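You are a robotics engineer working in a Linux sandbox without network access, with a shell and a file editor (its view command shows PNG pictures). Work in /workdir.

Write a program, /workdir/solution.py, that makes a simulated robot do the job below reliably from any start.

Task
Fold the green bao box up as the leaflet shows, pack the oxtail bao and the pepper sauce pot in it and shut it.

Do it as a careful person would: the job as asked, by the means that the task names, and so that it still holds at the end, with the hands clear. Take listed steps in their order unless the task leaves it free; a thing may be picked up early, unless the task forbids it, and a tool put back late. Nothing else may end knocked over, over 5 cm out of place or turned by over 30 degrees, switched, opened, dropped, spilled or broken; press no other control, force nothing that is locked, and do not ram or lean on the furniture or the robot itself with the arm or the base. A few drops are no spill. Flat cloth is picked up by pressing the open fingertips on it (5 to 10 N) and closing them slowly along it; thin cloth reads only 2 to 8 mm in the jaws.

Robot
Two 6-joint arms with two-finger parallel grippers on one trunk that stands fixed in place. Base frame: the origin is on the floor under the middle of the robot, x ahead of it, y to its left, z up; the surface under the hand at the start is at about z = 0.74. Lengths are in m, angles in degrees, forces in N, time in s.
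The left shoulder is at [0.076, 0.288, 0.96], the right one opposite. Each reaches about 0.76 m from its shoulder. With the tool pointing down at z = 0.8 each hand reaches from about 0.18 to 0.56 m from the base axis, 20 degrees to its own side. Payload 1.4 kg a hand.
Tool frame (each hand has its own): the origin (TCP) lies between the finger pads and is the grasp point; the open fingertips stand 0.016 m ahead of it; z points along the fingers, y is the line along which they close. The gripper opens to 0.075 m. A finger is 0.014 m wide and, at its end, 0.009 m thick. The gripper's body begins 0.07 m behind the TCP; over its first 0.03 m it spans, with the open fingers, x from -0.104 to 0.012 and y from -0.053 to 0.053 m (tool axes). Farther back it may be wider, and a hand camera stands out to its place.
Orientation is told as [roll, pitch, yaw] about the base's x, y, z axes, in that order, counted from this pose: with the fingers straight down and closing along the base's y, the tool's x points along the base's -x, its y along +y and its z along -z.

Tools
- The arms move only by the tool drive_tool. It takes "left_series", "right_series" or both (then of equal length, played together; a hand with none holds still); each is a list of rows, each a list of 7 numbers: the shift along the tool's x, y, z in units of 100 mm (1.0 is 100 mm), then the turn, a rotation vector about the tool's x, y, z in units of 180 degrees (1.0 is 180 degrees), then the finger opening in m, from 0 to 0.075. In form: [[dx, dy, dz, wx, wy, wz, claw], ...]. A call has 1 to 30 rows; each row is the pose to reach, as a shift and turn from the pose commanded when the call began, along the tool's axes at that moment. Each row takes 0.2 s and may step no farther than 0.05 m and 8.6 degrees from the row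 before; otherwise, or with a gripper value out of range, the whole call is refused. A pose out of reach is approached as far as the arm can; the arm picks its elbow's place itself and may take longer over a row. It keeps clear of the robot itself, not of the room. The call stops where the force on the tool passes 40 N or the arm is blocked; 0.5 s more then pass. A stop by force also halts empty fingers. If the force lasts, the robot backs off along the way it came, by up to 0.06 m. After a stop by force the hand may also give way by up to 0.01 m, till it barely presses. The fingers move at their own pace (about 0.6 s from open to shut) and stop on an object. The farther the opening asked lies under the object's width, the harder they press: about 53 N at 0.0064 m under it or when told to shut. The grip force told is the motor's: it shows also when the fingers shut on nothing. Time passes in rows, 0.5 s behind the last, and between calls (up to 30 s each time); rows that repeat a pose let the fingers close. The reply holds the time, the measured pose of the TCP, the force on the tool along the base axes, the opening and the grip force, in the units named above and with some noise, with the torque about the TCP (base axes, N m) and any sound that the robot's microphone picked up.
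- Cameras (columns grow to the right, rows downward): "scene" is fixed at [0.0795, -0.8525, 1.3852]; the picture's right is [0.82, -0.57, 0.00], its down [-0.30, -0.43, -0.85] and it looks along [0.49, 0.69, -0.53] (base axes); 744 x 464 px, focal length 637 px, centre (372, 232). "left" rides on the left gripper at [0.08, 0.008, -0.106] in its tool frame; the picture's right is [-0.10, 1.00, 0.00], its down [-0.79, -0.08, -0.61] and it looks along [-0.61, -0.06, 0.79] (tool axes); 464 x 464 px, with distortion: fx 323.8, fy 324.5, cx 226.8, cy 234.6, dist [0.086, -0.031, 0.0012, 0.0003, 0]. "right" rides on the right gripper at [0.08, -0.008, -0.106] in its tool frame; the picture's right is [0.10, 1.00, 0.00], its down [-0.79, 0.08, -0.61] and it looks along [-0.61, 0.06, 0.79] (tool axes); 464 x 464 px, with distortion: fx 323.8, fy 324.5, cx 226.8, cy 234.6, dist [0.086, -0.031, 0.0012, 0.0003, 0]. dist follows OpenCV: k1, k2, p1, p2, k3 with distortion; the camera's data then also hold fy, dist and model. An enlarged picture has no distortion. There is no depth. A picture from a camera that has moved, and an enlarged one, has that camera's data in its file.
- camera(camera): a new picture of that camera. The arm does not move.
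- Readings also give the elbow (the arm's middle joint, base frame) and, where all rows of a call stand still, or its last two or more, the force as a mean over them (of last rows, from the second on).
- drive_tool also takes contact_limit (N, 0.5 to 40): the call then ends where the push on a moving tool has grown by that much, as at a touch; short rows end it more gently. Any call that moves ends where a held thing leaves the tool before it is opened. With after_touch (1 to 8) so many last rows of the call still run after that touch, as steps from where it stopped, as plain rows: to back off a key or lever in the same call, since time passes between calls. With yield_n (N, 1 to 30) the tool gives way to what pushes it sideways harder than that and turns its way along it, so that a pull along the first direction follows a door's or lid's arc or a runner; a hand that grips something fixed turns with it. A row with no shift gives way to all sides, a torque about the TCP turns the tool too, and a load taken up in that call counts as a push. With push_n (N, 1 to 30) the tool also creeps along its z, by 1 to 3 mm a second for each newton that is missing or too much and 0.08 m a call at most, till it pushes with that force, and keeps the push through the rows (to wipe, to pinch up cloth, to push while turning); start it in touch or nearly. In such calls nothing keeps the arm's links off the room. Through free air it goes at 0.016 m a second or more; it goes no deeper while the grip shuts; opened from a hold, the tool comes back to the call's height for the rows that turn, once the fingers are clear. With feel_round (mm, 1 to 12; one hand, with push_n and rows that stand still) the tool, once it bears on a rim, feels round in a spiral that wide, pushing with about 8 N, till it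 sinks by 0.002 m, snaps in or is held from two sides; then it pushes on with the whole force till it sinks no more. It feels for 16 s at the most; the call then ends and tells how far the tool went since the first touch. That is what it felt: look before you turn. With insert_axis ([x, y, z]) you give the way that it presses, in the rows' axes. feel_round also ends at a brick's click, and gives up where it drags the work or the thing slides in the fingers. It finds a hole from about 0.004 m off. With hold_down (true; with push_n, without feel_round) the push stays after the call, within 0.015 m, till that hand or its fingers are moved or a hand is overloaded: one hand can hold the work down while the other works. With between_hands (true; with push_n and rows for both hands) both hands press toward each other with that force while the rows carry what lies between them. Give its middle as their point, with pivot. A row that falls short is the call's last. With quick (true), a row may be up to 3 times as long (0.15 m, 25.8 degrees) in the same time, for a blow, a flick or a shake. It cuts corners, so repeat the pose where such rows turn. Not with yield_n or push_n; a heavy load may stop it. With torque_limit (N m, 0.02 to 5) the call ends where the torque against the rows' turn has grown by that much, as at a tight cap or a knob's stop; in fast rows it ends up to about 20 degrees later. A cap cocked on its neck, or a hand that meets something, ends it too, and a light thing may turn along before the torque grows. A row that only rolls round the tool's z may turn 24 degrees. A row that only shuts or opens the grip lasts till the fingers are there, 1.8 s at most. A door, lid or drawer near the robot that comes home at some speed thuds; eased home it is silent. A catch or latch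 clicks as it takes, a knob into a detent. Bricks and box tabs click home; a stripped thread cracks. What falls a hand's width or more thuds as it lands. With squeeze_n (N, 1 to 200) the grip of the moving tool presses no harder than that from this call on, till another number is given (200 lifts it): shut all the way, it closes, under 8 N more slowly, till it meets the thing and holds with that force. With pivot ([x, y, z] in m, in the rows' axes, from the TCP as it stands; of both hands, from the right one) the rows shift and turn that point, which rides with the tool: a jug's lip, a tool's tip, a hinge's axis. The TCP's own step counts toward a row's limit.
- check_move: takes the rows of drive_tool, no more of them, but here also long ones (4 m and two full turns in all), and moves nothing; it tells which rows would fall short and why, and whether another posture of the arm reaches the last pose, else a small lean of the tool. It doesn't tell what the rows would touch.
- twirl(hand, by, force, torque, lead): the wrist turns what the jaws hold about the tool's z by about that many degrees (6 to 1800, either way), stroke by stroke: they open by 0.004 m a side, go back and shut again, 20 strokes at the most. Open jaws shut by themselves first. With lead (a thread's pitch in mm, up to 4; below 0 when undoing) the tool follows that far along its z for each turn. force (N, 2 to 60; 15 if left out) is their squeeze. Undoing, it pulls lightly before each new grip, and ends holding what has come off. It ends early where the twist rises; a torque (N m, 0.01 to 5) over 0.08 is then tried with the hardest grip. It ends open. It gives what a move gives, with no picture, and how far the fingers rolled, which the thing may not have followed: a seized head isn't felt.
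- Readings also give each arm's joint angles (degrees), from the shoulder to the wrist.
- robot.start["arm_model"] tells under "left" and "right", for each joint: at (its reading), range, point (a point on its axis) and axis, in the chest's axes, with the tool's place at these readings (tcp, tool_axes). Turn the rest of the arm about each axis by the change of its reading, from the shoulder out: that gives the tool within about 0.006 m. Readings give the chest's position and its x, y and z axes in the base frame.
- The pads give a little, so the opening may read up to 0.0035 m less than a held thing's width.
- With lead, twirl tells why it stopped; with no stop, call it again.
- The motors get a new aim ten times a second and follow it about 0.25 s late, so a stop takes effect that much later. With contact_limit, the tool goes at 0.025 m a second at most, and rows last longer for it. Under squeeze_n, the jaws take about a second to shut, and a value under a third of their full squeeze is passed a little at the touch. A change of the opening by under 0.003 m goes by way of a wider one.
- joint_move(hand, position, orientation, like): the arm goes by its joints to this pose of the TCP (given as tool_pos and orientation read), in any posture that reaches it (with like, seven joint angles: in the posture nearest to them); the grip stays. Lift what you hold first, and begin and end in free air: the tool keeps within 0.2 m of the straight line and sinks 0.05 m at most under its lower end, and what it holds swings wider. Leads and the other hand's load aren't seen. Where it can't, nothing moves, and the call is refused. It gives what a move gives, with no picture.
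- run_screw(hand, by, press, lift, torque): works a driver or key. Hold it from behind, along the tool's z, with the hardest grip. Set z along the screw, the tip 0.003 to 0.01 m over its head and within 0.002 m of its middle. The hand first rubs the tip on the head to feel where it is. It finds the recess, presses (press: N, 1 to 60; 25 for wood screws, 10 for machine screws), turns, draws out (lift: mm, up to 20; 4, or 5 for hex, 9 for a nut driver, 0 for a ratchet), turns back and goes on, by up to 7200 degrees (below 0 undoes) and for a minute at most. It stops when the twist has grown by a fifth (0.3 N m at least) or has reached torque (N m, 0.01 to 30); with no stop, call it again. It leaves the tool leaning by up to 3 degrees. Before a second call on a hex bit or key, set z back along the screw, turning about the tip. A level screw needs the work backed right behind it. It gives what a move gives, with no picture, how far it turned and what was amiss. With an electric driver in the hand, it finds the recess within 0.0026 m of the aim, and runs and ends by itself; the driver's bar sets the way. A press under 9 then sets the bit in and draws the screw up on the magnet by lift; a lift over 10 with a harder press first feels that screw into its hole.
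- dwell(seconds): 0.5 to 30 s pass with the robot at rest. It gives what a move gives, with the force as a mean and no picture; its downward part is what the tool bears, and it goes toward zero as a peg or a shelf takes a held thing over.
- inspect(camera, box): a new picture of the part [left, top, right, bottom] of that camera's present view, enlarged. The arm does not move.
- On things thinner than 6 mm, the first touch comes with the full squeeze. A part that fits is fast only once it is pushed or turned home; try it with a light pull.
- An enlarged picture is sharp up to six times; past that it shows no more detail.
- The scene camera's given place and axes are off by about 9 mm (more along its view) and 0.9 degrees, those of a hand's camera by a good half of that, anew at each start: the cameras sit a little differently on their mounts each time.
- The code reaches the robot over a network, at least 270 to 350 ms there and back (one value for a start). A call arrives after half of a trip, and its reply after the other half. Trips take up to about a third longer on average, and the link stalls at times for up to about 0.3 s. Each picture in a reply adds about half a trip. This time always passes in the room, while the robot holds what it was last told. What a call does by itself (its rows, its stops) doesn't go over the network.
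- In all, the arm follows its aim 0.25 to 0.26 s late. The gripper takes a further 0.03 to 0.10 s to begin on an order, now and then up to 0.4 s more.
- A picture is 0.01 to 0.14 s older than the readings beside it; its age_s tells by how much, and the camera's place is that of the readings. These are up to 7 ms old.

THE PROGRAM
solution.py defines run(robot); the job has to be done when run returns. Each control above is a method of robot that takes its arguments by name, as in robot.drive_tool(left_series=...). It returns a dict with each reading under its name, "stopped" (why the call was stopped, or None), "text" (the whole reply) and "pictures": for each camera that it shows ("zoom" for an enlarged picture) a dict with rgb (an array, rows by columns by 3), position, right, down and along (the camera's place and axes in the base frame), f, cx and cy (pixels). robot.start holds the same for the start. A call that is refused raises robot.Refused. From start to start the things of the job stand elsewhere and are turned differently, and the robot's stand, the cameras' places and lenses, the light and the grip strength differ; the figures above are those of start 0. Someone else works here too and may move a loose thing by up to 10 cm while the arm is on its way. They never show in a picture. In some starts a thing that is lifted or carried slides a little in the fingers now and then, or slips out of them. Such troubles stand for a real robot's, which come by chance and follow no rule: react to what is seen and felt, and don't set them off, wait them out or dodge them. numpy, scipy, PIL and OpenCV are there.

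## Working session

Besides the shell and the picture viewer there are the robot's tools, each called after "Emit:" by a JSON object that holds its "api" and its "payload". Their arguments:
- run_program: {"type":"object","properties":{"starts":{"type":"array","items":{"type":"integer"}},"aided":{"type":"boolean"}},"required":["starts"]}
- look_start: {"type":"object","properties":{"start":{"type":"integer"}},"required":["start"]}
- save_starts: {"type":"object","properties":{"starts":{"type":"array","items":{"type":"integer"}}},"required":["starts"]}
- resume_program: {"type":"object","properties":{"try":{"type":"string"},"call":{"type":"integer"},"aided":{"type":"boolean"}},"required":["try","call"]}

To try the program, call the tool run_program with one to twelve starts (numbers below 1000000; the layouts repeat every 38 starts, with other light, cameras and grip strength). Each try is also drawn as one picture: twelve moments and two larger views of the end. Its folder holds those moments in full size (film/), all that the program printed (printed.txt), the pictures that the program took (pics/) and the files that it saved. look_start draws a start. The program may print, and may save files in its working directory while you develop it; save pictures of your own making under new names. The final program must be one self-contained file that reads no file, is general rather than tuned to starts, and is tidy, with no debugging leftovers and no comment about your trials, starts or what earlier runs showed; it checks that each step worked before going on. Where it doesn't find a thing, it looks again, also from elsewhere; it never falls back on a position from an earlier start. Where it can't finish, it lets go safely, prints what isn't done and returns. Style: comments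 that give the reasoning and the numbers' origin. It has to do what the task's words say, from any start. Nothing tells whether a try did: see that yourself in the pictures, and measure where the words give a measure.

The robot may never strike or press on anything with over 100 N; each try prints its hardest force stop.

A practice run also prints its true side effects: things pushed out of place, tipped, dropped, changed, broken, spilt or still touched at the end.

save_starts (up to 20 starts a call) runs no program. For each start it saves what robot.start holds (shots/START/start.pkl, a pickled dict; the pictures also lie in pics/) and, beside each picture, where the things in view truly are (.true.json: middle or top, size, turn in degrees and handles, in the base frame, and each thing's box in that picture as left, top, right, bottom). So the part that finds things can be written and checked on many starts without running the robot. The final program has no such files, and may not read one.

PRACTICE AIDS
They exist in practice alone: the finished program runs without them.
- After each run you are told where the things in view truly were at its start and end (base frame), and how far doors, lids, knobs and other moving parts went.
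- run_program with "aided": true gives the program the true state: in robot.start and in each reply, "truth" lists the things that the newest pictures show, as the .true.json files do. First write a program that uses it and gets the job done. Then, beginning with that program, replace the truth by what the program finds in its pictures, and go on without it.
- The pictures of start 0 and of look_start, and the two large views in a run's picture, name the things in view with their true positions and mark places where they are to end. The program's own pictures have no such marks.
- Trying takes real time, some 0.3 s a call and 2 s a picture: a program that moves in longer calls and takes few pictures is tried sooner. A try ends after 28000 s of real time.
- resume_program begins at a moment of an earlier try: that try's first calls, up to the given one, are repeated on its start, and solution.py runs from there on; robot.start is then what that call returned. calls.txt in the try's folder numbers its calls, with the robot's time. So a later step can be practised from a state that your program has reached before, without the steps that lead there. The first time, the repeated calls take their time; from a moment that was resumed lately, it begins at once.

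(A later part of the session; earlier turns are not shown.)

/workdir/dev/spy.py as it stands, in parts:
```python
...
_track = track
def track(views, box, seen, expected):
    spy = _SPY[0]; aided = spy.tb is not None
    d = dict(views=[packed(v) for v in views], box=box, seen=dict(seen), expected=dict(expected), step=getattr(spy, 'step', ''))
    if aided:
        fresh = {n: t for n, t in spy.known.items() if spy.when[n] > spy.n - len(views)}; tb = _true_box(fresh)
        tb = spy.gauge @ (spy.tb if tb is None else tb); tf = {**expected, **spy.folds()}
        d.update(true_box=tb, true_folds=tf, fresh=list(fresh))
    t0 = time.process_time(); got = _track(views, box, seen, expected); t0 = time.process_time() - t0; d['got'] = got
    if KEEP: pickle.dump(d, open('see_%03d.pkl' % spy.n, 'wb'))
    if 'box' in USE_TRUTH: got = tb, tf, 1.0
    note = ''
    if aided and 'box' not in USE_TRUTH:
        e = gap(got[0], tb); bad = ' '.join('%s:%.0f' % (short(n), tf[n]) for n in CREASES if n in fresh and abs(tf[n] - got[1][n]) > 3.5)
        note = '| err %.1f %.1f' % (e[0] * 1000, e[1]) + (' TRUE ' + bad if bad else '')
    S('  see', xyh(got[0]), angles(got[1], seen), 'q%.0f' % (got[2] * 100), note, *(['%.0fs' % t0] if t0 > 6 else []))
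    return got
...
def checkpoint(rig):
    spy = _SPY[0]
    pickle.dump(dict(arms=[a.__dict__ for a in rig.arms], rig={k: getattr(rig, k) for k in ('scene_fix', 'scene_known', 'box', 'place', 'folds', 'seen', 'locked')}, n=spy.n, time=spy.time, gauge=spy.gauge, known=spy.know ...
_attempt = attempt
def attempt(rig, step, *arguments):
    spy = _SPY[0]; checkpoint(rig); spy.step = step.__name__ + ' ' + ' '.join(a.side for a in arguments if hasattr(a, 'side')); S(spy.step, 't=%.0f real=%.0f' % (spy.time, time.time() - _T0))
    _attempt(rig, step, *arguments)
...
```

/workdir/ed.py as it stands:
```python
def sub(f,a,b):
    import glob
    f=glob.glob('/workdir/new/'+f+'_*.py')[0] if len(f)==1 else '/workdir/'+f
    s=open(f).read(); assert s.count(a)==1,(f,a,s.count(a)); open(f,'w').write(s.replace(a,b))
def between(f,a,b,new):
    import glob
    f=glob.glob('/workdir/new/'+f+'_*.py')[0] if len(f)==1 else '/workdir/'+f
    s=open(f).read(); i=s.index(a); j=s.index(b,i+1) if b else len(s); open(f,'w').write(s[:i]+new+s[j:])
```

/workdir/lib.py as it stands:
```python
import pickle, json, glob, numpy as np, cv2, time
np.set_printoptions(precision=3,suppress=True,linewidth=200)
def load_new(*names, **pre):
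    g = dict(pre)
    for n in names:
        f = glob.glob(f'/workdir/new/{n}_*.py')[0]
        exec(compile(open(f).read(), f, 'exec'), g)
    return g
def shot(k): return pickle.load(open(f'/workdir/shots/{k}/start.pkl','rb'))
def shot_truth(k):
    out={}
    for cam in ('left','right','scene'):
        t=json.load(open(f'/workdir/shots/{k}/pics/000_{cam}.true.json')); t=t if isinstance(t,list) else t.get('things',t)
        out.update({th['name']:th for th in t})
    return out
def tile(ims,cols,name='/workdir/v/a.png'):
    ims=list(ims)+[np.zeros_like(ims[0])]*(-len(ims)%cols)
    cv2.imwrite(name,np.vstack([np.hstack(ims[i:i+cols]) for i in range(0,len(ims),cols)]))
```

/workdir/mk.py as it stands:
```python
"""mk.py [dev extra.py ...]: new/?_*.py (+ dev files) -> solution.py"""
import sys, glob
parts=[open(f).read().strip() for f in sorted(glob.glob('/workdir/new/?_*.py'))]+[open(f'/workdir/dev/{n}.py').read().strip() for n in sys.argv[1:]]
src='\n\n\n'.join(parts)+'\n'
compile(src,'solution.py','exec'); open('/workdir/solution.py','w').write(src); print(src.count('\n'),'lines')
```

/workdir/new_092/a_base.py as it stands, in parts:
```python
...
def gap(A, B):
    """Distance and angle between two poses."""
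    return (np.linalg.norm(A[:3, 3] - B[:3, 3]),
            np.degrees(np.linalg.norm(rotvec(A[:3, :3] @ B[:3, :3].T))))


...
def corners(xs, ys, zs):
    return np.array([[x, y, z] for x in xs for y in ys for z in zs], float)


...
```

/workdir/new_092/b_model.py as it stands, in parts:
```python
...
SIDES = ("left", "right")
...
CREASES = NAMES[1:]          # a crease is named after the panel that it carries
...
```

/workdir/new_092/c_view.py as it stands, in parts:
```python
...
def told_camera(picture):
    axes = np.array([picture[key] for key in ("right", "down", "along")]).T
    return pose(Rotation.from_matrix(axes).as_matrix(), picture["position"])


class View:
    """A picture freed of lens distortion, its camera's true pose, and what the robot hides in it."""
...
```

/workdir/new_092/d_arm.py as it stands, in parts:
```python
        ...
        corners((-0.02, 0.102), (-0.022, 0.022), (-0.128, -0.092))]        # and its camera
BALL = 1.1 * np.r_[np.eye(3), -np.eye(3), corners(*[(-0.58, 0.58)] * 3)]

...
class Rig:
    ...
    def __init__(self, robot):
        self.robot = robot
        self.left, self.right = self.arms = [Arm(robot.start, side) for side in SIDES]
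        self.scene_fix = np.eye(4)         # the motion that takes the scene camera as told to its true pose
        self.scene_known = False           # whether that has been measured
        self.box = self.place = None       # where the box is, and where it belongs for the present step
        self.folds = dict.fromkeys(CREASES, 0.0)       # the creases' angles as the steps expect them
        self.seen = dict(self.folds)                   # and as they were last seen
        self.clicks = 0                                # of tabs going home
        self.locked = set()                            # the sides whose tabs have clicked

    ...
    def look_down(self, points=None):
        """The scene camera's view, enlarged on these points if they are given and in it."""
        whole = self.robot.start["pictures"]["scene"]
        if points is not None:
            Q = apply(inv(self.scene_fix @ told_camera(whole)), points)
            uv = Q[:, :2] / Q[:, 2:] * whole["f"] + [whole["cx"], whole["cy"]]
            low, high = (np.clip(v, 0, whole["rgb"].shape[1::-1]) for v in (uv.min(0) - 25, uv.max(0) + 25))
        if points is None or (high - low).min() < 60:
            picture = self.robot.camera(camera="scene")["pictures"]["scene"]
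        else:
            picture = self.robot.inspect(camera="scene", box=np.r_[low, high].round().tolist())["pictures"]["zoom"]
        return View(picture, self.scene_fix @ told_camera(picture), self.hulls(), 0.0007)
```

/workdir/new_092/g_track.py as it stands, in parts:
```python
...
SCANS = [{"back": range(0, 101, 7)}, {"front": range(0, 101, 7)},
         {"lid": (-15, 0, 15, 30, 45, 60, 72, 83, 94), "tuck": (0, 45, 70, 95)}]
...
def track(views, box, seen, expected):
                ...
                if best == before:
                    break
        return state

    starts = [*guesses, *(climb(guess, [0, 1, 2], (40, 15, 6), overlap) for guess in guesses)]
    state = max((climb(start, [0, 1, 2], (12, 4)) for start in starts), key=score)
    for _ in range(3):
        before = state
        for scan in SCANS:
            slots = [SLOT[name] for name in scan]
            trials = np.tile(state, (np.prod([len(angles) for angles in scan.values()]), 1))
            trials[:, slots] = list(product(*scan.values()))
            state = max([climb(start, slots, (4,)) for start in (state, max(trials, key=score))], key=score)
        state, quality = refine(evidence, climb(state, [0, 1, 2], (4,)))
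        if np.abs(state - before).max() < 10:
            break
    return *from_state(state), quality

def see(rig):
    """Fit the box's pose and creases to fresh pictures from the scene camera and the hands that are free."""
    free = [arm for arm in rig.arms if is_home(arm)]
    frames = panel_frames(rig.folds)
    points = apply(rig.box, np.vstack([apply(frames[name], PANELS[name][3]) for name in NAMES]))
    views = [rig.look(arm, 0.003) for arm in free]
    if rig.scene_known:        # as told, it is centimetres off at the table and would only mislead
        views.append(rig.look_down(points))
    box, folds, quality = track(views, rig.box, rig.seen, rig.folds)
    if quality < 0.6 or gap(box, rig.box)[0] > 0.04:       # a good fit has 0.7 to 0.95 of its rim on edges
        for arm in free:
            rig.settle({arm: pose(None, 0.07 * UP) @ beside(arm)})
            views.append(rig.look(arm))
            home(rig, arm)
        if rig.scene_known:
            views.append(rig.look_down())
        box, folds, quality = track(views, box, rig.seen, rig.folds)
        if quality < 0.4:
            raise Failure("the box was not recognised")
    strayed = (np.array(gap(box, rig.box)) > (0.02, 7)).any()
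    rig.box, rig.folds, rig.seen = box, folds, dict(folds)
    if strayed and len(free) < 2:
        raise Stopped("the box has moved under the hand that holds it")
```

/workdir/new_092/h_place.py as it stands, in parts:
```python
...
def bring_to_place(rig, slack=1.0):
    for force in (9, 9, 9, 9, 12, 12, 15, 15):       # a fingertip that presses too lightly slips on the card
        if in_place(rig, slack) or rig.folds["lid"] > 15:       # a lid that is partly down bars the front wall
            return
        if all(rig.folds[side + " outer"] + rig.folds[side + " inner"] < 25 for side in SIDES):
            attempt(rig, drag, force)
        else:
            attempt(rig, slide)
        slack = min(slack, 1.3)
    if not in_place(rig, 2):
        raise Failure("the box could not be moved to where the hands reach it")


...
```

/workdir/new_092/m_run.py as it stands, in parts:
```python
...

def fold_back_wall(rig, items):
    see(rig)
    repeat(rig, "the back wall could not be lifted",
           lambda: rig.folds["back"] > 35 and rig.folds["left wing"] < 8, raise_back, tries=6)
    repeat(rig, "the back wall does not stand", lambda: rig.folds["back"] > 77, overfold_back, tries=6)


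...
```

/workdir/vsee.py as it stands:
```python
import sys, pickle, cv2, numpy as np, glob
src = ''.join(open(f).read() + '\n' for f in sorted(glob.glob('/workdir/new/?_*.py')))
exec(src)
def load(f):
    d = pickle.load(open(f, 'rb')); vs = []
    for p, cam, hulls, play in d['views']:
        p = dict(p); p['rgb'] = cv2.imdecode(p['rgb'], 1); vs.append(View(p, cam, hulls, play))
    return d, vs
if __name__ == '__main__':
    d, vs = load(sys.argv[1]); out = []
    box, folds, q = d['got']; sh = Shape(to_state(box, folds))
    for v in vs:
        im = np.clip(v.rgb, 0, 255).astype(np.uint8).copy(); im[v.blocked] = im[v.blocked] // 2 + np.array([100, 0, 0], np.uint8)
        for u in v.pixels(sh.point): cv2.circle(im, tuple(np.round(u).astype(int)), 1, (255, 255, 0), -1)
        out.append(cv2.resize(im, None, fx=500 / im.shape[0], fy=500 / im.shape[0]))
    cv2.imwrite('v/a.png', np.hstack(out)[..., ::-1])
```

```bash
cd /workdir; python3 - <<'E'
from ed import *
sub('d', '''BALL = 1.1''', '''BODY = [corners((-0.06, 0.04), (-0.1, 0.1), (1.47, 1.55)),                 # the robot's head
        corners((-0.09, 0.16), (-0.44, 0.44), (0.79, 0.87))]               # and the plate that bears its arms
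BALL = 1.1''')
sub('d', "told_camera(picture), self.hulls(), 0.0007)", "told_camera(picture), self.hulls() + BODY, 0.0007)")
sub('d', '''        self.folds = dict.fromkeys''', '''        self.flat = True                   # until the first crease is worked on
        self.folds = dict.fromkeys''')
sub('g', "def track(views, box, seen, expected):", "def track(views, box, seen, expected, scans):")
sub('g', "for scan in SCANS:\n            slots", "for scan in scans:\n            slots")
sub('g', '''    box, folds, quality = track(views, rig.box, rig.seen, rig.folds)
''', '''    scans = [] if rig.flat else SCANS
    box, folds, quality = track(views, rig.box, rig.seen, rig.folds, scans)
''')
sub('g', "track(views, box, rig.seen, rig.folds)", "track(views, box, rig.seen, rig.folds, scans)")
sub('m', '''def fold_back_wall(rig, items):
    see(rig)
''', '''def fold_back_wall(rig, items):
    see(rig)
    rig.flat = False
''')
sub('h', '''        if all(rig.folds[side + " outer"] + rig.folds[side + " inner"] < 25 for side in SIDES):
            attempt(rig, drag, force)
        else:
            attempt(rig, slide)
''', '''        side_up = any(rig.folds[side + " outer"] + rig.folds[side + " inner"] > 25 for side in SIDES)
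        if side_up and rig.folds["front"] > 45:
            attempt(rig, slide)
        else:
            attempt(rig, drag, force)
''')
sub('dev/spy.py', "def track(views, box, seen, expected):", "def track(views, box, seen, expected, scans):")
sub('dev/spy.py', "_track(views, box, seen, expected);", "_track(views, box, seen, expected, scans);")
sub('dev/spy.py', "'folds', 'seen', 'locked')", "'folds', 'seen', 'locked', 'flat')")
E
grep -n "track(" new/*.py dry2.py dev/*.py | head -20
cat > t_215.py <<'E'
from vsee import *
import time
for f in sys.argv[1:]:
    d = pickle.load(open(f, 'rb'))
    for scans in (SCANS, []):
        vs = []
        for p, cam, hulls, play in d['views']:
            p = dict(p); p['rgb'] = cv2.imdecode(p['rgb'], 1); vs.append(View(p, cam, list(hulls) + (BODY if play < 0.001 else []), play))
        flat = dict.fromkeys(CREASES, 0.0); t = time.time()
        box, folds, q = track(vs, d['box'], flat, flat, scans)
        print(f[5:], len(scans), np.round(gap(box, d['true_box']), 4), {k: round(v) for k, v in folds.items() if abs(v) > 5}, round(q, 2), round(time.time() - t, 1))
E
python3 t_215.py runs/092_start215/see_090.pkl runs/092_start215/see_098.pkl runs/092_start59/see_1[0-4]*.pkl  runs/092_start139/see_1[0-3]*.pkl runs/092_start26/see_1[0-3]*.pkl
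```

```text
new/g_track.py:148:def track(views, box, seen, expected, scans):
new/g_track.py:200:    box, folds, quality = track(views, rig.box, rig.seen, rig.folds, scans)
new/g_track.py:208:        box, folds, quality = track(views, box, rig.seen, rig.folds, scans)
dev/spy.py:68:def track(views, box, seen, expected, scans):
dev/spy.py:75:    t0 = time.process_time(); got = _track(views, box, seen, expected, scans); t0 = time.process_time() - t0; d['got'] = got
092_start215/see_090.pkl 11 [0.0012 0.0488] {} 0.91 5.5
092_start215/see_090.pkl 0 [0.0013 0.0522] {} 0.91 1.8
092_start215/see_098.pkl 11 [0.0012 0.0595] {} 0.91 5.7
092_start215/see_098.pkl 0 [0.0012 0.0491] {} 0.9 1.7
092_start59/see_113.pkl 11 [0.0047 0.0274] {'tuck': 75} 0.8 8.6
092_start59/see_113.pkl 0 [0.0046 0.0007] {} 0.79 1.5
092_start59/see_122.pkl 11 [0.0042 0.1855] {'right wing': 29} 0.71 9.3
092_start59/see_122.pkl 0 [0.0043 0.2053] {} 0.74 2.5
092_start59/see_133.pkl 11 [0.0012 0.1925] {'right wing': 43} 0.75 9.6
092_start59/see_133.pkl 0 [0.0013 0.1762] {} 0.77 1.9
092_start59/see_141.pkl 11 [0.0016 0.1195] {'right wing': 46} 0.75 8.8
092_start59/see_141.pkl 0 [0.0017 0.1321] {} 0.76 1.4
092_start139/see_127.pkl 11 [0.0019 0.1222] {} 0.9 5.0
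092_start139/see_127.pkl 0 [0.002  0.1035] {} 0.91 1.3
092_start139/see_137.pkl 11 [0.002  0.5584] {} 0.91 5.5
092_start139/see_137.pkl 0 [0.002  0.5716] {} 0.9 1.3
092_start26/see_106.pkl 11 [0.0029 0.1422] {} 0.91 5.4
092_start26/see_106.pkl 0 [0.0028 0.1617] {} 0.9 1.9
092_start26/see_115.pkl 11 [0.0022 0.0903] {} 0.87 7.0
092_start26/see_115.pkl 0 [0.0024 0.0914] {} 0.87 1.9
092_start26/see_125.pkl 11 [0.0014 0.222 ] {} 0.89 6.0
092_start26/see_125.pkl 0 [0.0015 0.2215] {} 0.88 2.4
092_start26/see_133.pkl 11 [0.0009 0.2827] {} 0.88 7.0
092_start26/see_133.pkl 0 [0.001  0.2825] {} 0.88 1.7
```

```bash
cd /workdir; python3 vsee.py runs/092_start59/see_141.pkl; grep "see\|STAGE\|t=" runs/092_start59/sum.txt | cut -c1-150 | head -50; cat runs/092_start59/pics/000_scene.json
```

```text
#0 STAGE get ready
#113   see (359,261,-31.1) tuck=75 q80 | err 4.8 0.0 8s
#113 drag  t=178 real=300
#122   see (335,123,-1.5) tuck=127 ri=-1 rw=29 q68 | err 4.4 0.2 7s
#122 drag  t=210 real=354
#133   see (365,29,15.7) tuck=-32 rw=27 q72 | err 1.0 0.3 9s
#133 drag  t=243 real=413
#141   see (373,21,15.8) rbe=-1 rw=25 q71 | err 1.2 0.2
#183 STAGE fold the back wall up
#186   see (373,21,15.8) rw=27 q73 | err 0.7 0.0
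#186 raise_back  t=369 real=561
#200   see (373,21,15.8) lw=26 rw=120 q72 | err 0.5 0.0
#200 raise_back  t=403 real=613
#221   see (377,24,16.4) front=2 back=44 tuck=0 lbe=0 lw=-0 ri=1 rw=-1 q83 | err 2.2 0.0
#221 overfold_back  t=451 real=700
#234   see (376,24,16.5) back=84 rbe=-2 q89 | err 1.6 0.1
#234 STAGE fold the front wall up
#234 drag  t=490 real=757
#242   see (405,4,1.7) back=77 rfe=-0 q90 | err 0.5 0.4
#242 overfold_front  t=512 real=788
#257   see (407,4,2.1) front=35 rfe=2 q90 | err 0.4 0.1
#257 overfold_front  t=546 real=837
#268   see (407,3,2.1) front=85 lfe=-2 rfe=-1 q93 | err 1.5 0.4
#268 STAGE fold the ears in
#268 fold_ears right t=578 real=882
#274   see (406,3,2.3) li=-2 q90 | err 1.8 0.3
#285   see (406,3,2.0) back=59 rbe=90 q90 | err 2.4 0.2
#293   see (406,3,2.1) rfe=89 q92 | err 1.6 0.4
#299   see (406,5,2.4)  q92 | err 0.9 0.1
#299 fold_ears left t=649 real=1047
#305   see (404,4,1.8) rfe=79 q89 | err 1.0 0.3
#316   see (405,4,1.8) lbe=88 q93 | err 1.1 0.3
#324   see (405,4,1.5) lfe=88 q93 | err 0.6 0.3
#330   see (406,5,1.3)  q95 | err 1.1 0.2
#330 STAGE fold and lock the side walls
#330 fold_side left t=721 real=1191
#336   see (407,6,1.3) rfe=82 ri=-1 q94 | err 0.8 0.1
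#347   see (407,6,1.2) lt=7 li=25 q92 | err 0.6 0.2
#356   see (409,7,1.0) lo=33 lt=10 li=30 q90 | err 0.3 0.4
#364   see (408,7,1.5) back=89 li=28 rfe=86 q92 | err 1.3 0.4
#381   see (409,7,1.4) lbe=90 lo=90 lt=86 li=93 rfe=89 ri=1 q91 | err 0.3 0.1
#381 fold_side right t=848 real=1418
#387   see (410,4,1.2) lt=84 lw=-3 q94 | err 2.0 0.3
#398   see (410,5,1.4) rt=5 ri=22 q86 | err 1.6 0.3 TRUE ri:18
#407   see (412,2,2.6) rfe=92 ro=34 q86 | err 2.5 0.0 TRUE rt:10
#410   see (413,3,2.7)  q81 | err 1.6 0.1 TRUE rt:10
#426   see (415,1,2.6) ro=91 rt=87 ri=93 q82 | err 0.6 0.0
#426 STAGE pack the bao and the pot
#449   see (415,1,2.6) lt=82 q79 | err 0.5 0.0
#472   see (415,2,2.4)  q79 | err 0.2 0.1 TRUE lt:85
{"position": [0.0922, -0.8233, 1.1135], "right": [0.9455, -0.3257, 0.0], "down": [-0.0883, -0.2564, -0.9625], "along": [0.3135, 0.91, -0.2712], "f": 626.0, "cx": 372.0, "cy": 232.0, "age_s": 0.115}
```

View /workdir/v/a.png

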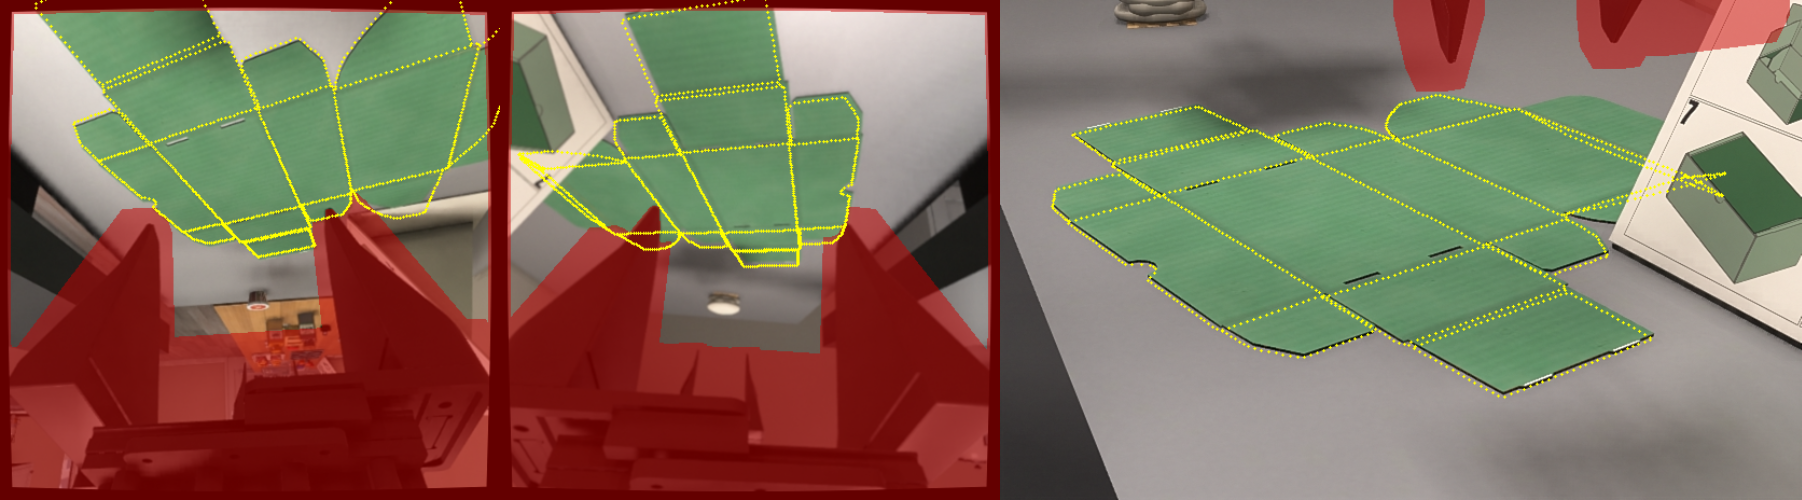

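```bash
cd /workdir; cat dev/only0.py; python3 mk.py; python3 dry2.py 0 0 0 2>&1 | tail -5; python3 mk.py spy only0
```

```text
LAST_STAGE = 0
1981 lines
== fold the lid's wings and tuck
#210 right margin 2 joint 4 row 16/24  fold_lid_flaps:46 < fold_wings:55
   63 s
== shut the lid
   30 s
2137 lines
```

Emit:
{"api": "run_program", "payload": {"starts": [215,177,40,115,141,139], "aided": true}}

```text
start 215: the program ran to its end; ended at 301 s after 155 calls; force stops 0; side effects: none; picture: runs/093_start215/film.png
truly, at the start (base frame, m): green bao box middle [0.318, 0.065, 0.741], turned -58.0 degrees; oxtail bao middle [0.454, 0.369, 0.761], turned -151.0 degrees; green bao box inside top [0.321, 0.067, 0.742], turned -58.0 degrees; pepper sauce pot middle [0.27, -0.425, 0.756], turned 126.0 degrees; leaflet middle [0.631, -0.352, 0.873], turned -75.0 degrees; green bao box left lid wing middle [0.412, 0.251, 0.741], turned to 0.0 degrees (shut 90.0, open 0.0); green bao box left inner wall middle [0.214, 0.23, 0.741], turned to 0.0 degrees (shut 90.0, open 0.0); green bao box left back ear middle [0.332, 0.208, 0.741], turned to 0.0 degrees (shut 90.0, open 0.0); green bao box right front ear middle [0.304, -0.078, 0.741], turned to -0.0 degrees (shut 90.0, open 0.0); green bao box right inner wall middle [0.422, -0.1, 0.741], turned to 0.0 degrees (shut 90.0, open 0.0); green bao box left wall top middle [0.233, 0.201, 0.741], turned to 0.0 degrees (shut 90.0, open 0.0); square allspice jar middle [0.495, -0.77, 0.79], turned -82.0 degrees; green bao box right wall top middle [0.404, -0.071, 0.741], turned to 0.0 degrees (shut 90.0, open 0.0); green bao box left outer wall middle [0.252, 0.17, 0.741], turned to -0.0 degrees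 (shut 90.0, open 0.0)
truly, at the end (base frame, m): green bao box middle [0.38, 0.016, 0.741], turned -76.0 degrees; oxtail bao middle [0.416, 0.491, 0.761], turned 171.0 degrees; green bao box inside top [0.384, 0.016, 0.742], turned -76.0 degrees; pepper sauce pot middle [0.368, -0.409, 0.756], turned 126.0 degrees; green bao box left inner wall middle [0.334, 0.206, 0.741], turned to 0.2 degrees (shut 90.0, open 0.0); green bao box right inner wall middle [0.426, -0.175, 0.741], turned to 0.2 degrees (shut 90.0, open 0.0); green bao box left wall top middle [0.342, 0.171, 0.741], turned to -0.2 degrees (shut 90.0, open 0.0); green bao box left back ear middle [0.439, 0.146, 0.741], turned to 0.1 degrees (shut 90.0, open 0.0); green bao box right wall top middle [0.418, -0.14, 0.741], turned to -0.2 degrees (shut 90.0, open 0.0); green bao box left outer wall middle [0.351, 0.137, 0.741], turned to 0.0 degrees (shut 90.0, open 0.0); green bao box right outer wall middle [0.409, -0.105, 0.741], turned to -0.0 degrees (shut 90.0, open 0.0); green bao box right front ear middle [0.321, -0.115, 0.741], turned to 0.0 degrees (shut 90.0, open 0.0); green bao box left lid wing middle [0.528, 0.162, 0.741], turned to 0.1 degrees (shut 90.0, open 0.0); green bao box left front ear middle [0.268, 0.105, 0.741], turned to 0.1 degrees (shut 90.0, open 0.0); green bao box right back ear middle [0.492, -0.074, 0.741], turned to 0.0 degrees (shut 90.0, open 0.0); green bao box back wall middle [0.467, 0.037, 0.741], turned to -0.0 degrees (shut 90.0, open 0.0)
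truly, parts that move: green bao box left lid wing turns from 90 (shut) to 0 (open) degrees: 0 at the start, 0 to 0.1 on the way, 0.1 at the end; green bao box left inner wall turns from 90 (shut) to 0 (open) degrees: 0 at the start, 0 to 0.2 on the way, 0.2 at the end; green bao box left back ear turns from 90 (shut) to 0 (open) degrees: 0 at the start, -0.1 to 0.1 on the way, 0.1 at the end; green bao box right front ear turns from 90 (shut) to 0 (open) degrees: -0 at the start, -0 to -0 on the way, 0 at the end; green bao box right inner wall turns from 90 (shut) to 0 (open) degrees: 0 at the start, 0 to 0.2 on the way, 0.2 at the end; green bao box left wall top turns from 90 (shut) to 0 (open) degrees: 0 at the start, -0.2 to 0 on the way, -0.2 at the end; green bao box right wall top turns from 90 (shut) to 0 (open) degrees: 0 at the start, -0.2 to 0 on the way, -0.2 at the end; green bao box left outer wall turns from 90 (shut) to 0 (open) degrees: -0 at the start, -0 to -0 on the way, 0 at the end

start 177: the program ran to its end; ended at 294 s after 151 calls; force stops 0; side effects: none; picture: runs/093_start177/film.png
truly, at the start (base frame, m): green bao box middle [0.318, 0.065, 0.741], turned -58.0 degrees; oxtail bao middle [0.454, 0.369, 0.761], turned -151.0 degrees; green bao box inside top [0.321, 0.067, 0.742], turned -58.0 degrees; pepper sauce pot middle [0.271, -0.425, 0.756], turned 126.0 degrees; green bao box left back ear middle [0.332, 0.208, 0.741], turned to 0.0 degrees (shut 90.0, open 0.0); green bao box back wall middle [0.394, 0.113, 0.741], turned to -0.0 degrees (shut 90.0, open 0.0); green bao box left outer wall middle [0.252, 0.17, 0.741], turned to -0.0 degrees (shut 90.0, open 0.0); green bao box left lid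 wing middle [0.412, 0.252, 0.741], turned to 0.0 degrees (shut 90.0, open 0.0); green bao box lid middle [0.468, 0.16, 0.741], turned to -0.0 degrees (shut 90.0, open 0.0); green bao box left wall top middle [0.232, 0.201, 0.741], turned to 0.0 degrees (shut 90.0, open 0.0); green bao box left inner wall middle [0.214, 0.23, 0.741], turned to 0.0 degrees (shut 90.0, open 0.0); green bao box left front ear middle [0.183, 0.114, 0.741], turned to -0.0 degrees (shut 90.0, open 0.0); green bao box right back ear middle [0.453, 0.016, 0.741], turned to 0.0 degrees (shut 90.0, open 0.0); green bao box front wall middle [0.243, 0.017, 0.741], turned to 0.0 degrees (shut 90.0, open 0.0); green bao box tuck flap middle [0.54, 0.206, 0.741], turned to -0.0 degrees (shut 90.0, open 0.0); green bao box right lid wing middle [0.527, 0.069, 0.741], turned to 0.0 degrees (shut 90.0, open 0.0)
truly, at the end (base frame, m): green bao box middle [0.382, 0.015, 0.741], turned -76.0 degrees; oxtail bao middle [0.398, 0.498, 0.761], turned 169.0 degrees; green bao box inside top [0.385, 0.016, 0.742], turned -76.0 degrees; pepper sauce pot middle [0.37, -0.408, 0.756], turned 125.0 degrees; green bao box left inner wall middle [0.336, 0.205, 0.741], turned to 0.2 degrees (shut 90.0, open 0.0); green bao box right inner wall middle [0.427, -0.175, 0.741], turned to 0.1 degrees (shut 90.0, open 0.0); green bao box left wall top middle [0.344, 0.171, 0.741], turned to -0.2 degrees (shut 90.0, open 0.0); green bao box right wall top middle [0.419, -0.141, 0.741], turned to -0.1 degrees (shut 90.0, open 0.0); green bao box left back ear middle [0.44, 0.146, 0.741], turned to 0.1 degrees (shut 90.0, open 0.0); green bao box left outer wall middle [0.352, 0.136, 0.741], turned to 0.0 degrees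 (shut 90.0, open 0.0); green bao box right outer wall middle [0.411, -0.106, 0.741], turned to -0.0 degrees (shut 90.0, open 0.0); green bao box right front ear middle [0.323, -0.116, 0.741], turned to 0.0 degrees (shut 90.0, open 0.0); green bao box left lid wing middle [0.53, 0.162, 0.741], turned to 0.1 degrees (shut 90.0, open 0.0); green bao box left front ear middle [0.27, 0.105, 0.741], turned to 0.1 degrees (shut 90.0, open 0.0); green bao box right back ear middle [0.494, -0.074, 0.741], turned to 0.1 degrees (shut 90.0, open 0.0); green bao box back wall middle [0.469, 0.036, 0.741], turned to -0.0 degrees (shut 90.0, open 0.0)
truly, parts that move: green bao box left back ear turns from 90 (shut) to 0 (open) degrees: 0 at the start, -0.1 to 0.1 on the way, 0.1 at the end; green bao box back wall turns from 90 (shut) to 0 (open) degrees: -0 at the start, -0 to -0 on the way, -0 at the end; green bao box left outer wall turns from 90 (shut) to 0 (open) degrees: -0 at the start, -0 to -0 on the way, 0 at the end; green bao box left lid wing turns from 90 (shut) to 0 (open) degrees: 0 at the start, 0 to 0.1 on the way, 0.1 at the end; green bao box lid turns from 90 (shut) to 0 (open) degrees: -0 at the start, -0 to -0 on the way, 0 at the end; green bao box left wall top turns from 90 (shut) to 0 (open) degrees: 0 at the start, -0.2 to 0 on the way, -0.2 at the end; green bao box left inner wall turns from 90 (shut) to 0 (open) degrees: 0 at the start, 0 to 0.2 on the way, 0.2 at the end; green bao box left front ear turns from 90 (shut) to 0 (open) degrees: -0 at the start, -0 to 0.1 on the way, 0.1 at the end

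start 40: the program ran to its end; ended at 297 s after 152 calls; force stops 0; side effects: none; picture: runs/093_start40/film.png
truly, at the start (base frame, m): green bao box middle [0.45, 0.201, 0.741], turned -93.0 degrees; oxtail bao middle [0.306, 0.426, 0.761], turned -159.0 degrees; green bao box inside top [0.454, 0.2, 0.742], turned -93.0 degrees; pepper sauce pot middle [0.203, -0.131, 0.756], turned -67.0 degrees; green bao box left front ear middle [0.369, 0.319, 0.741], turned to -0.0 degrees (shut 90.0, open 0.0); green bao box right front ear middle [0.356, 0.093, 0.741], turned to -0.0 degrees (shut 90.0, open 0.0); green bao box front wall middle [0.361, 0.206, 0.741], turned to 0.0 degrees (shut 90.0, open 0.0); green bao box left outer wall middle [0.457, 0.325, 0.741], turned to -0.0 degrees (shut 90.0, open 0.0); green bao box left wall top middle [0.459, 0.361, 0.741], turned to 0.0 degrees (shut 90.0, open 0.0); green bao box left inner wall middle [0.461, 0.396, 0.741], turned to 0.0 degrees (shut 90.0, open 0.0); green bao box right inner wall middle [0.439, 0.005, 0.741], turned to 0.0 degrees (shut 90.0, open 0.0); green bao box right wall top middle [0.441, 0.041, 0.741], turned to 0.0 degrees (shut 90.0, open 0.0); green bao box right outer wall middle [0.443, 0.076, 0.741], turned to -0.0 degrees (shut 90.0, open 0.0); green bao box left back ear middle [0.545, 0.309, 0.741], turned to 0.0 degrees (shut 90.0, open 0.0); green bao box right back ear middle [0.532, 0.083, 0.741], turned to 0.0 degrees (shut 90.0, open 0.0); green bao box back wall middle [0.54, 0.196, 0.741], turned to -0.0 degrees (shut 90.0, open 0.0)
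truly, at the end (base frame, m): green bao box middle [0.373, 0.013, 0.741], turned -75.0 degrees; oxtail bao middle [0.396, 0.496, 0.761], turned 170.0 degrees; green bao box inside top [0.376, 0.014, 0.742], turned -75.0 degrees; pepper sauce pot middle [0.374, -0.412, 0.756], turned -68.0 degrees; green bao box right inner wall middle [0.423, -0.176, 0.741], turned to 0.1 degrees (shut 90.0, open 0.0); green bao box left inner wall middle [0.322, 0.202, 0.741], turned to 0.1 degrees (shut 90.0, open 0.0); green bao box right wall top middle [0.414, -0.142, 0.741], turned to -0.1 degrees (shut 90.0, open 0.0); green bao box left wall top middle [0.331, 0.168, 0.741], turned to -0.1 degrees (shut 90.0, open 0.0); green bao box left back ear middle [0.428, 0.145, 0.741], turned to 0.1 degrees (shut 90.0, open 0.0); green bao box left outer wall middle [0.341, 0.133, 0.741], turned to -0.0 degrees (shut 90.0, open 0.0); green bao box right outer wall middle [0.404, -0.107, 0.741], turned to -0.0 degrees (shut 90.0, open 0.0); green bao box right front ear middle [0.317, -0.119, 0.741], turned to 0.1 degrees (shut 90.0, open 0.0); green bao box left lid wing middle [0.517, 0.163, 0.741], turned to 0.1 degrees (shut 90.0, open 0.0); green bao box right back ear middle [0.487, -0.074, 0.741], turned to 0.0 degrees (shut 90.0, open 0.0); green bao box left front ear middle [0.258, 0.1, 0.741], turned to 0.1 degrees (shut 90.0, open 0.0); green bao box back wall middle [0.459, 0.036, 0.741], turned to -0.0 degrees (shut 90.0, open 0.0)
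truly, parts that move: green bao box left front ear turns from 90 (shut) to 0 (open) degrees: -0 at the start, -0 to 0.1 on the way, 0.1 at the end; green bao box right front ear turns from 90 (shut) to 0 (open) degrees: -0 at the start, -0 to 0.1 on the way, 0.1 at the end; green bao box front wall turns from 90 (shut) to 0 (open) degrees: 0 at the start, 0 to 0.1 on the way, 0.1 at the end; green bao box left outer wall turns from 90 (shut) to 0 (open) degrees: -0 at the start, -0.1 to -0 on the way, -0 at the end; green bao box left wall top turns from 90 (shut) to 0 (open) degrees: 0 at the start, -0.2 to 0.7 on the way, -0.1 at the end; green bao box left inner wall turns from 90 (shut) to 0 (open) degrees: 0 at the start, 0 to 0.5 on the way, 0.1 at the end; green bao box right inner wall turns from 90 (shut) to 0 (open) degrees: 0 at the start, -0.1 to 0.2 on the way, 0.1 at the end; green bao box right wall top turns from 90 (shut) to 0 (open) degrees: 0 at the start, -0.1 to 0 on the way, -0.1 at the end

start 115: the program ran to its end; ended at 265 s after 141 calls; force stops 0; side effects: none; picture: runs/093_start115/film.png
truly, at the start (base frame, m): green bao box middle [0.349, 0.08, 0.741], turned -90.0 degrees; oxtail bao middle [0.521, 0.307, 0.761], turned -117.0 degrees; green bao box inside top [0.353, 0.079, 0.742], turned -90.0 degrees; pepper sauce pot middle [0.292, -0.232, 0.756], turned 165.0 degrees; green bao box left wall top middle [0.35, 0.24, 0.741], turned to 0.0 degrees (shut 90.0, open 0.0); green bao box left inner wall middle [0.35, 0.275, 0.741], turned to 0.0 degrees (shut 90.0, open 0.0); green bao box left outer wall middle [0.35, 0.204, 0.741], turned to -0.0 degrees (shut 90.0, open 0.0); green bao box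 left back ear middle [0.438, 0.192, 0.741], turned to 0.0 degrees (shut 90.0, open 0.0); green bao box left front ear middle [0.262, 0.193, 0.741], turned to -0.0 degrees (shut 90.0, open 0.0); green bao box left lid wing middle [0.528, 0.186, 0.741], turned to 0.0 degrees (shut 90.0, open 0.0); green bao box right front ear middle [0.26, -0.033, 0.741], turned to -0.0 degrees (shut 90.0, open 0.0); green bao box back wall middle [0.438, 0.079, 0.741], turned to -0.0 degrees (shut 90.0, open 0.0); green bao box right wall top middle [0.348, -0.081, 0.741], turned to 0.0 degrees (shut 90.0, open 0.0); green bao box right outer wall middle [0.348, -0.045, 0.741], turned to -0.0 degrees (shut 90.0, open 0.0); green bao box right inner wall middle [0.347, -0.116, 0.741], turned to 0.0 degrees (shut 90.0, open 0.0); green bao box front wall middle [0.26, 0.08, 0.741], turned to 0.0 degrees (shut 90.0, open 0.0)
truly, at the end (base frame, m): green bao box middle [0.371, 0.019, 0.741], turned -77.0 degrees; oxtail bao middle [0.393, 0.499, 0.761], turned 167.0 degrees; green bao box inside top [0.375, 0.02, 0.742], turned -77.0 degrees; pepper sauce pot middle [0.373, -0.408, 0.756], turned 165.0 degrees; green bao box left inner wall middle [0.327, 0.21, 0.741], turned to 0.1 degrees (shut 90.0, open 0.0); green bao box right inner wall middle [0.414, -0.171, 0.741], turned to -0.0 degrees (shut 90.0, open 0.0); green bao box left wall top middle [0.335, 0.176, 0.741], turned to -0.1 degrees (shut 90.0, open 0.0); green bao box left back ear middle [0.431, 0.149, 0.741], turned to 0.0 degrees (shut 90.0, open 0.0); green bao box right wall top middle [0.406, -0.137, 0.741], turned to 0.0 degrees (shut 90.0, open 0.0); green bao box left outer wall middle [0.343, 0.141, 0.741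], turned to 0.0 degrees (shut 90.0, open 0.0); green bao box right outer wall middle [0.398, -0.102, 0.741], turned to -0.0 degrees (shut 90.0, open 0.0); green bao box right front ear middle [0.31, -0.111, 0.741], turned to 0.0 degrees (shut 90.0, open 0.0); green bao box left lid wing middle [0.521, 0.164, 0.741], turned to 0.1 degrees (shut 90.0, open 0.0); green bao box left front ear middle [0.26, 0.11, 0.741], turned to 0.0 degrees (shut 90.0, open 0.0); green bao box right back ear middle [0.482, -0.071, 0.741], turned to 0.0 degrees (shut 90.0, open 0.0); green bao box back wall middle [0.458, 0.039, 0.741], turned to -0.0 degrees (shut 90.0, open 0.0)
truly, parts that move: green bao box left wall top turns from 90 (shut) to 0 (open) degrees: 0 at the start, -0.1 to 0 on the way, -0.1 at the end; green bao box left inner wall turns from 90 (shut) to 0 (open) degrees: 0 at the start, 0 to 0.1 on the way, 0.1 at the end; green bao box left outer wall turns from 90 (shut) to 0 (open) degrees: -0 at the start, -0 to -0 on the way, 0 at the end; green bao box left back ear turns from 90 (shut) to 0 (open) degrees: 0 at the start, 0 to 0 on the way, 0 at the end; green bao box left front ear turns from 90 (shut) to 0 (open) degrees: -0 at the start, -0 to -0 on the way, 0 at the end; green bao box left lid wing turns from 90 (shut) to 0 (open) degrees: 0 at the start, 0 to 0.1 on the way, 0.1 at the end; green bao box right front ear turns from 90 (shut) to 0 (open) degrees: -0 at the start, -0 to -0 on the way, 0 at the end; green bao box back wall turns from 90 (shut) to 0 (open) degrees: -0 at the start, -0 to -0 on the way, -0 at the end

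start 141: the program ran to its end; ended at 271 s after 141 calls; force stops 0; side effects: none; picture: runs/093_start141/film.png
truly, at the start (base frame, m): green bao box middle [0.443, 0.026, 0.741], turned -81.0 degrees; oxtail bao middle [0.538, 0.282, 0.761], turned 60.0 degrees; green bao box inside top [0.447, 0.027, 0.742], turned -81.0 degrees; pepper sauce pot middle [0.461, -0.237, 0.756], turned -40.0 degrees; green bao box left inner wall middle [0.413, 0.219, 0.741], turned to 0.0 degrees (shut 90.0, open 0.0); square curry jar middle [0.505, -0.72, 0.79], turned -98.0 degrees; green bao box right inner wall middle [0.472, -0.167, 0.741], turned to 0.0 degrees (shut 90.0, open 0.0); green bao box left wall top middle [0.418, 0.184, 0.741], turned to 0.0 degrees (shut 90.0, open 0.0); green bao box right front ear middle [0.373, -0.099, 0.741], turned to -0.0 degrees (shut 90.0, open 0.0); green bao box right wall top middle [0.467, -0.132, 0.741], turned to 0.0 degrees (shut 90.0, open 0.0)
truly, at the end (base frame, m): green bao box middle [0.381, 0.017, 0.741], turned -76.0 degrees; oxtail bao middle [0.4, 0.497, 0.761], turned 9.0 degrees; green bao box inside top [0.385, 0.018, 0.742], turned -76.0 degrees; pepper sauce pot middle [0.373, -0.406, 0.756], turned -40.0 degrees; green bao box left inner wall middle [0.335, 0.207, 0.741], turned to 0.2 degrees (shut 90.0, open 0.0); green bao box right inner wall middle [0.428, -0.173, 0.741], turned to 0.2 degrees (shut 90.0, open 0.0); green bao box left wall top middle [0.343, 0.172, 0.741], turned to -0.2 degrees (shut 90.0, open 0.0); green bao box left back ear middle [0.44, 0.148, 0.741], turned to 0.0 degrees (shut 90.0, open 0.0); green bao box right wall top middle [0.419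, -0.139, 0.741], turned to -0.2 degrees (shut 90.0, open 0.0); green bao box left outer wall middle [0.352, 0.138, 0.741], turned to 0.0 degrees (shut 90.0, open 0.0); green bao box right outer wall middle [0.411, -0.104, 0.741], turned to 0.0 degrees (shut 90.0, open 0.0); green bao box right front ear middle [0.323, -0.114, 0.741], turned to 0.0 degrees (shut 90.0, open 0.0); green bao box left lid wing middle [0.529, 0.164, 0.741], turned to 0.1 degrees (shut 90.0, open 0.0); green bao box left front ear middle [0.269, 0.106, 0.741], turned to 0.0 degrees (shut 90.0, open 0.0); green bao box right back ear middle [0.494, -0.073, 0.741], turned to 0.0 degrees (shut 90.0, open 0.0); green bao box back wall middle [0.468, 0.038, 0.741], turned to -0.0 degrees (shut 90.0, open 0.0)
truly, parts that move: green bao box left inner wall turns from 90 (shut) to 0 (open) degrees: 0 at the start, 0 to 0.2 on the way, 0.2 at the end; green bao box right inner wall turns from 90 (shut) to 0 (open) degrees: 0 at the start, 0 to 0.2 on the way, 0.2 at the end; green bao box left wall top turns from 90 (shut) to 0 (open) degrees: 0 at the start, -0.2 to 0 on the way, -0.2 at the end; green bao box right front ear turns from 90 (shut) to 0 (open) degrees: -0 at the start, -0 to -0 on the way, 0 at the end; green bao box right wall top turns from 90 (shut) to 0 (open) degrees: 0 at the start, -0.2 to 0 on the way, -0.2 at the end; green bao box left front ear turns from 90 (shut) to 0 (open) degrees: -0 at the start, -0 to -0 on the way, 0 at the end; green bao box front wall turns from 90 (shut) to 0 (open) degrees: 0 at the start, 0 to 0 on the way, 0 at the end; green bao box left outer wall turns from 90 (shut) to 0 (open) degrees: -0 at the start, -0 to -0 on the way, 0 at the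 end

start 139: the program ran to its end; ended at 297 s after 152 calls; force stops 0; side effects: none; picture: runs/093_start139/film.png
truly, at the start (base frame, m): green bao box middle [0.318, 0.065, 0.741], turned -58.0 degrees; oxtail bao middle [0.454, 0.369, 0.761], turned -151.0 degrees; green bao box inside top [0.321, 0.067, 0.742], turned -58.0 degrees; pepper sauce pot middle [0.27, -0.425, 0.756], turned 126.0 degrees; green bao box left outer wall middle [0.252, 0.17, 0.741], turned to -0.0 degrees (shut 90.0, open 0.0); green bao box left back ear middle [0.332, 0.208, 0.741], turned to 0.0 degrees (shut 90.0, open 0.0); green bao box left wall top middle [0.233, 0.201, 0.741], turned to 0.0 degrees (shut 90.0, open 0.0); green bao box back wall middle [0.394, 0.113, 0.741], turned to -0.0 degrees (shut 90.0, open 0.0); green bao box left front ear middle [0.183, 0.114, 0.741], turned to -0.0 degrees (shut 90.0, open 0.0); green bao box left inner wall middle [0.214, 0.23, 0.741], turned to 0.0 degrees (shut 90.0, open 0.0); green bao box front wall middle [0.243, 0.017, 0.741], turned to 0.0 degrees (shut 90.0, open 0.0); green bao box left lid wing middle [0.412, 0.251, 0.741], turned to 0.0 degrees (shut 90.0, open 0.0); green bao box lid middle [0.469, 0.16, 0.741], turned to -0.0 degrees (shut 90.0, open 0.0); green bao box right back ear middle [0.453, 0.016, 0.741], turned to 0.0 degrees (shut 90.0, open 0.0); green bao box right outer wall middle [0.384, -0.04, 0.741], turned to -0.0 degrees (shut 90.0, open 0.0); leaflet middle [0.631, -0.352, 0.873], turned -75.0 degrees
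truly, at the end (base frame, m): green bao box middle [0.381, 0.016, 0.741], turned -76.0 degrees; oxtail bao middle [0.4, 0.497, 0.761], turned 169.0 degrees; green bao box inside top [0.385, 0.017, 0.742], turned -76.0 degrees; pepper sauce pot middle [0.367, -0.412, 0.756], turned 125.0 degrees; green bao box left inner wall middle [0.334, 0.206, 0.741], turned to 0.1 degrees (shut 90.0, open 0.0); green bao box right inner wall middle [0.428, -0.174, 0.741], turned to 0.1 degrees (shut 90.0, open 0.0); green bao box left wall top middle [0.343, 0.172, 0.741], turned to -0.1 degrees (shut 90.0, open 0.0); green bao box right wall top middle [0.419, -0.14, 0.741], turned to -0.1 degrees (shut 90.0, open 0.0); green bao box left back ear middle [0.439, 0.147, 0.741], turned to 0.0 degrees (shut 90.0, open 0.0); green bao box left outer wall middle [0.351, 0.137, 0.741], turned to 0.0 degrees (shut 90.0, open 0.0); green bao box right outer wall middle [0.411, -0.105, 0.741], turned to -0.0 degrees (shut 90.0, open 0.0); green bao box right front ear middle [0.323, -0.115, 0.741], turned to 0.0 degrees (shut 90.0, open 0.0); green bao box left lid wing middle [0.529, 0.163, 0.741], turned to 0.1 degrees (shut 90.0, open 0.0); green bao box left front ear middle [0.269, 0.105, 0.741], turned to 0.1 degrees (shut 90.0, open 0.0); green bao box right back ear middle [0.493, -0.073, 0.741], turned to 0.1 degrees (shut 90.0, open 0.0); green bao box back wall middle [0.468, 0.037, 0.741], turned to -0.0 degrees (shut 90.0, open 0.0)
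truly, parts that move: green bao box left outer wall turns from 90 (shut) to 0 (open) degrees: -0 at the start, -0.1 to -0 on the way, 0 at the end; green bao box left back ear turns from 90 (shut) to 0 (open) degrees: 0 at the start, -0.1 to 0 on the way, 0 at the end; green bao box left wall top turns from 90 (shut) to 0 (open) degrees: 0 at the start, -0.1 to 0 on the way, -0.1 at the end; green bao box back wall turns from 90 (shut) to 0 (open) degrees: -0 at the start, -0 to -0 on the way, -0 at the end; green bao box left front ear turns from 90 (shut) to 0 (open) degrees: -0 at the start, -0 to 0.1 on the way, 0.1 at the end; green bao box left inner wall turns from 90 (shut) to 0 (open) degrees: 0 at the start, 0 to 0.2 on the way, 0.1 at the end; green bao box front wall turns from 90 (shut) to 0 (open) degrees: 0 at the start, 0 to 0.1 on the way, 0.1 at the end; green bao box left lid wing turns from 90 (shut) to 0 (open) degrees: 0 at the start, 0 to 0.1 on the way, 0.1 at the end
```

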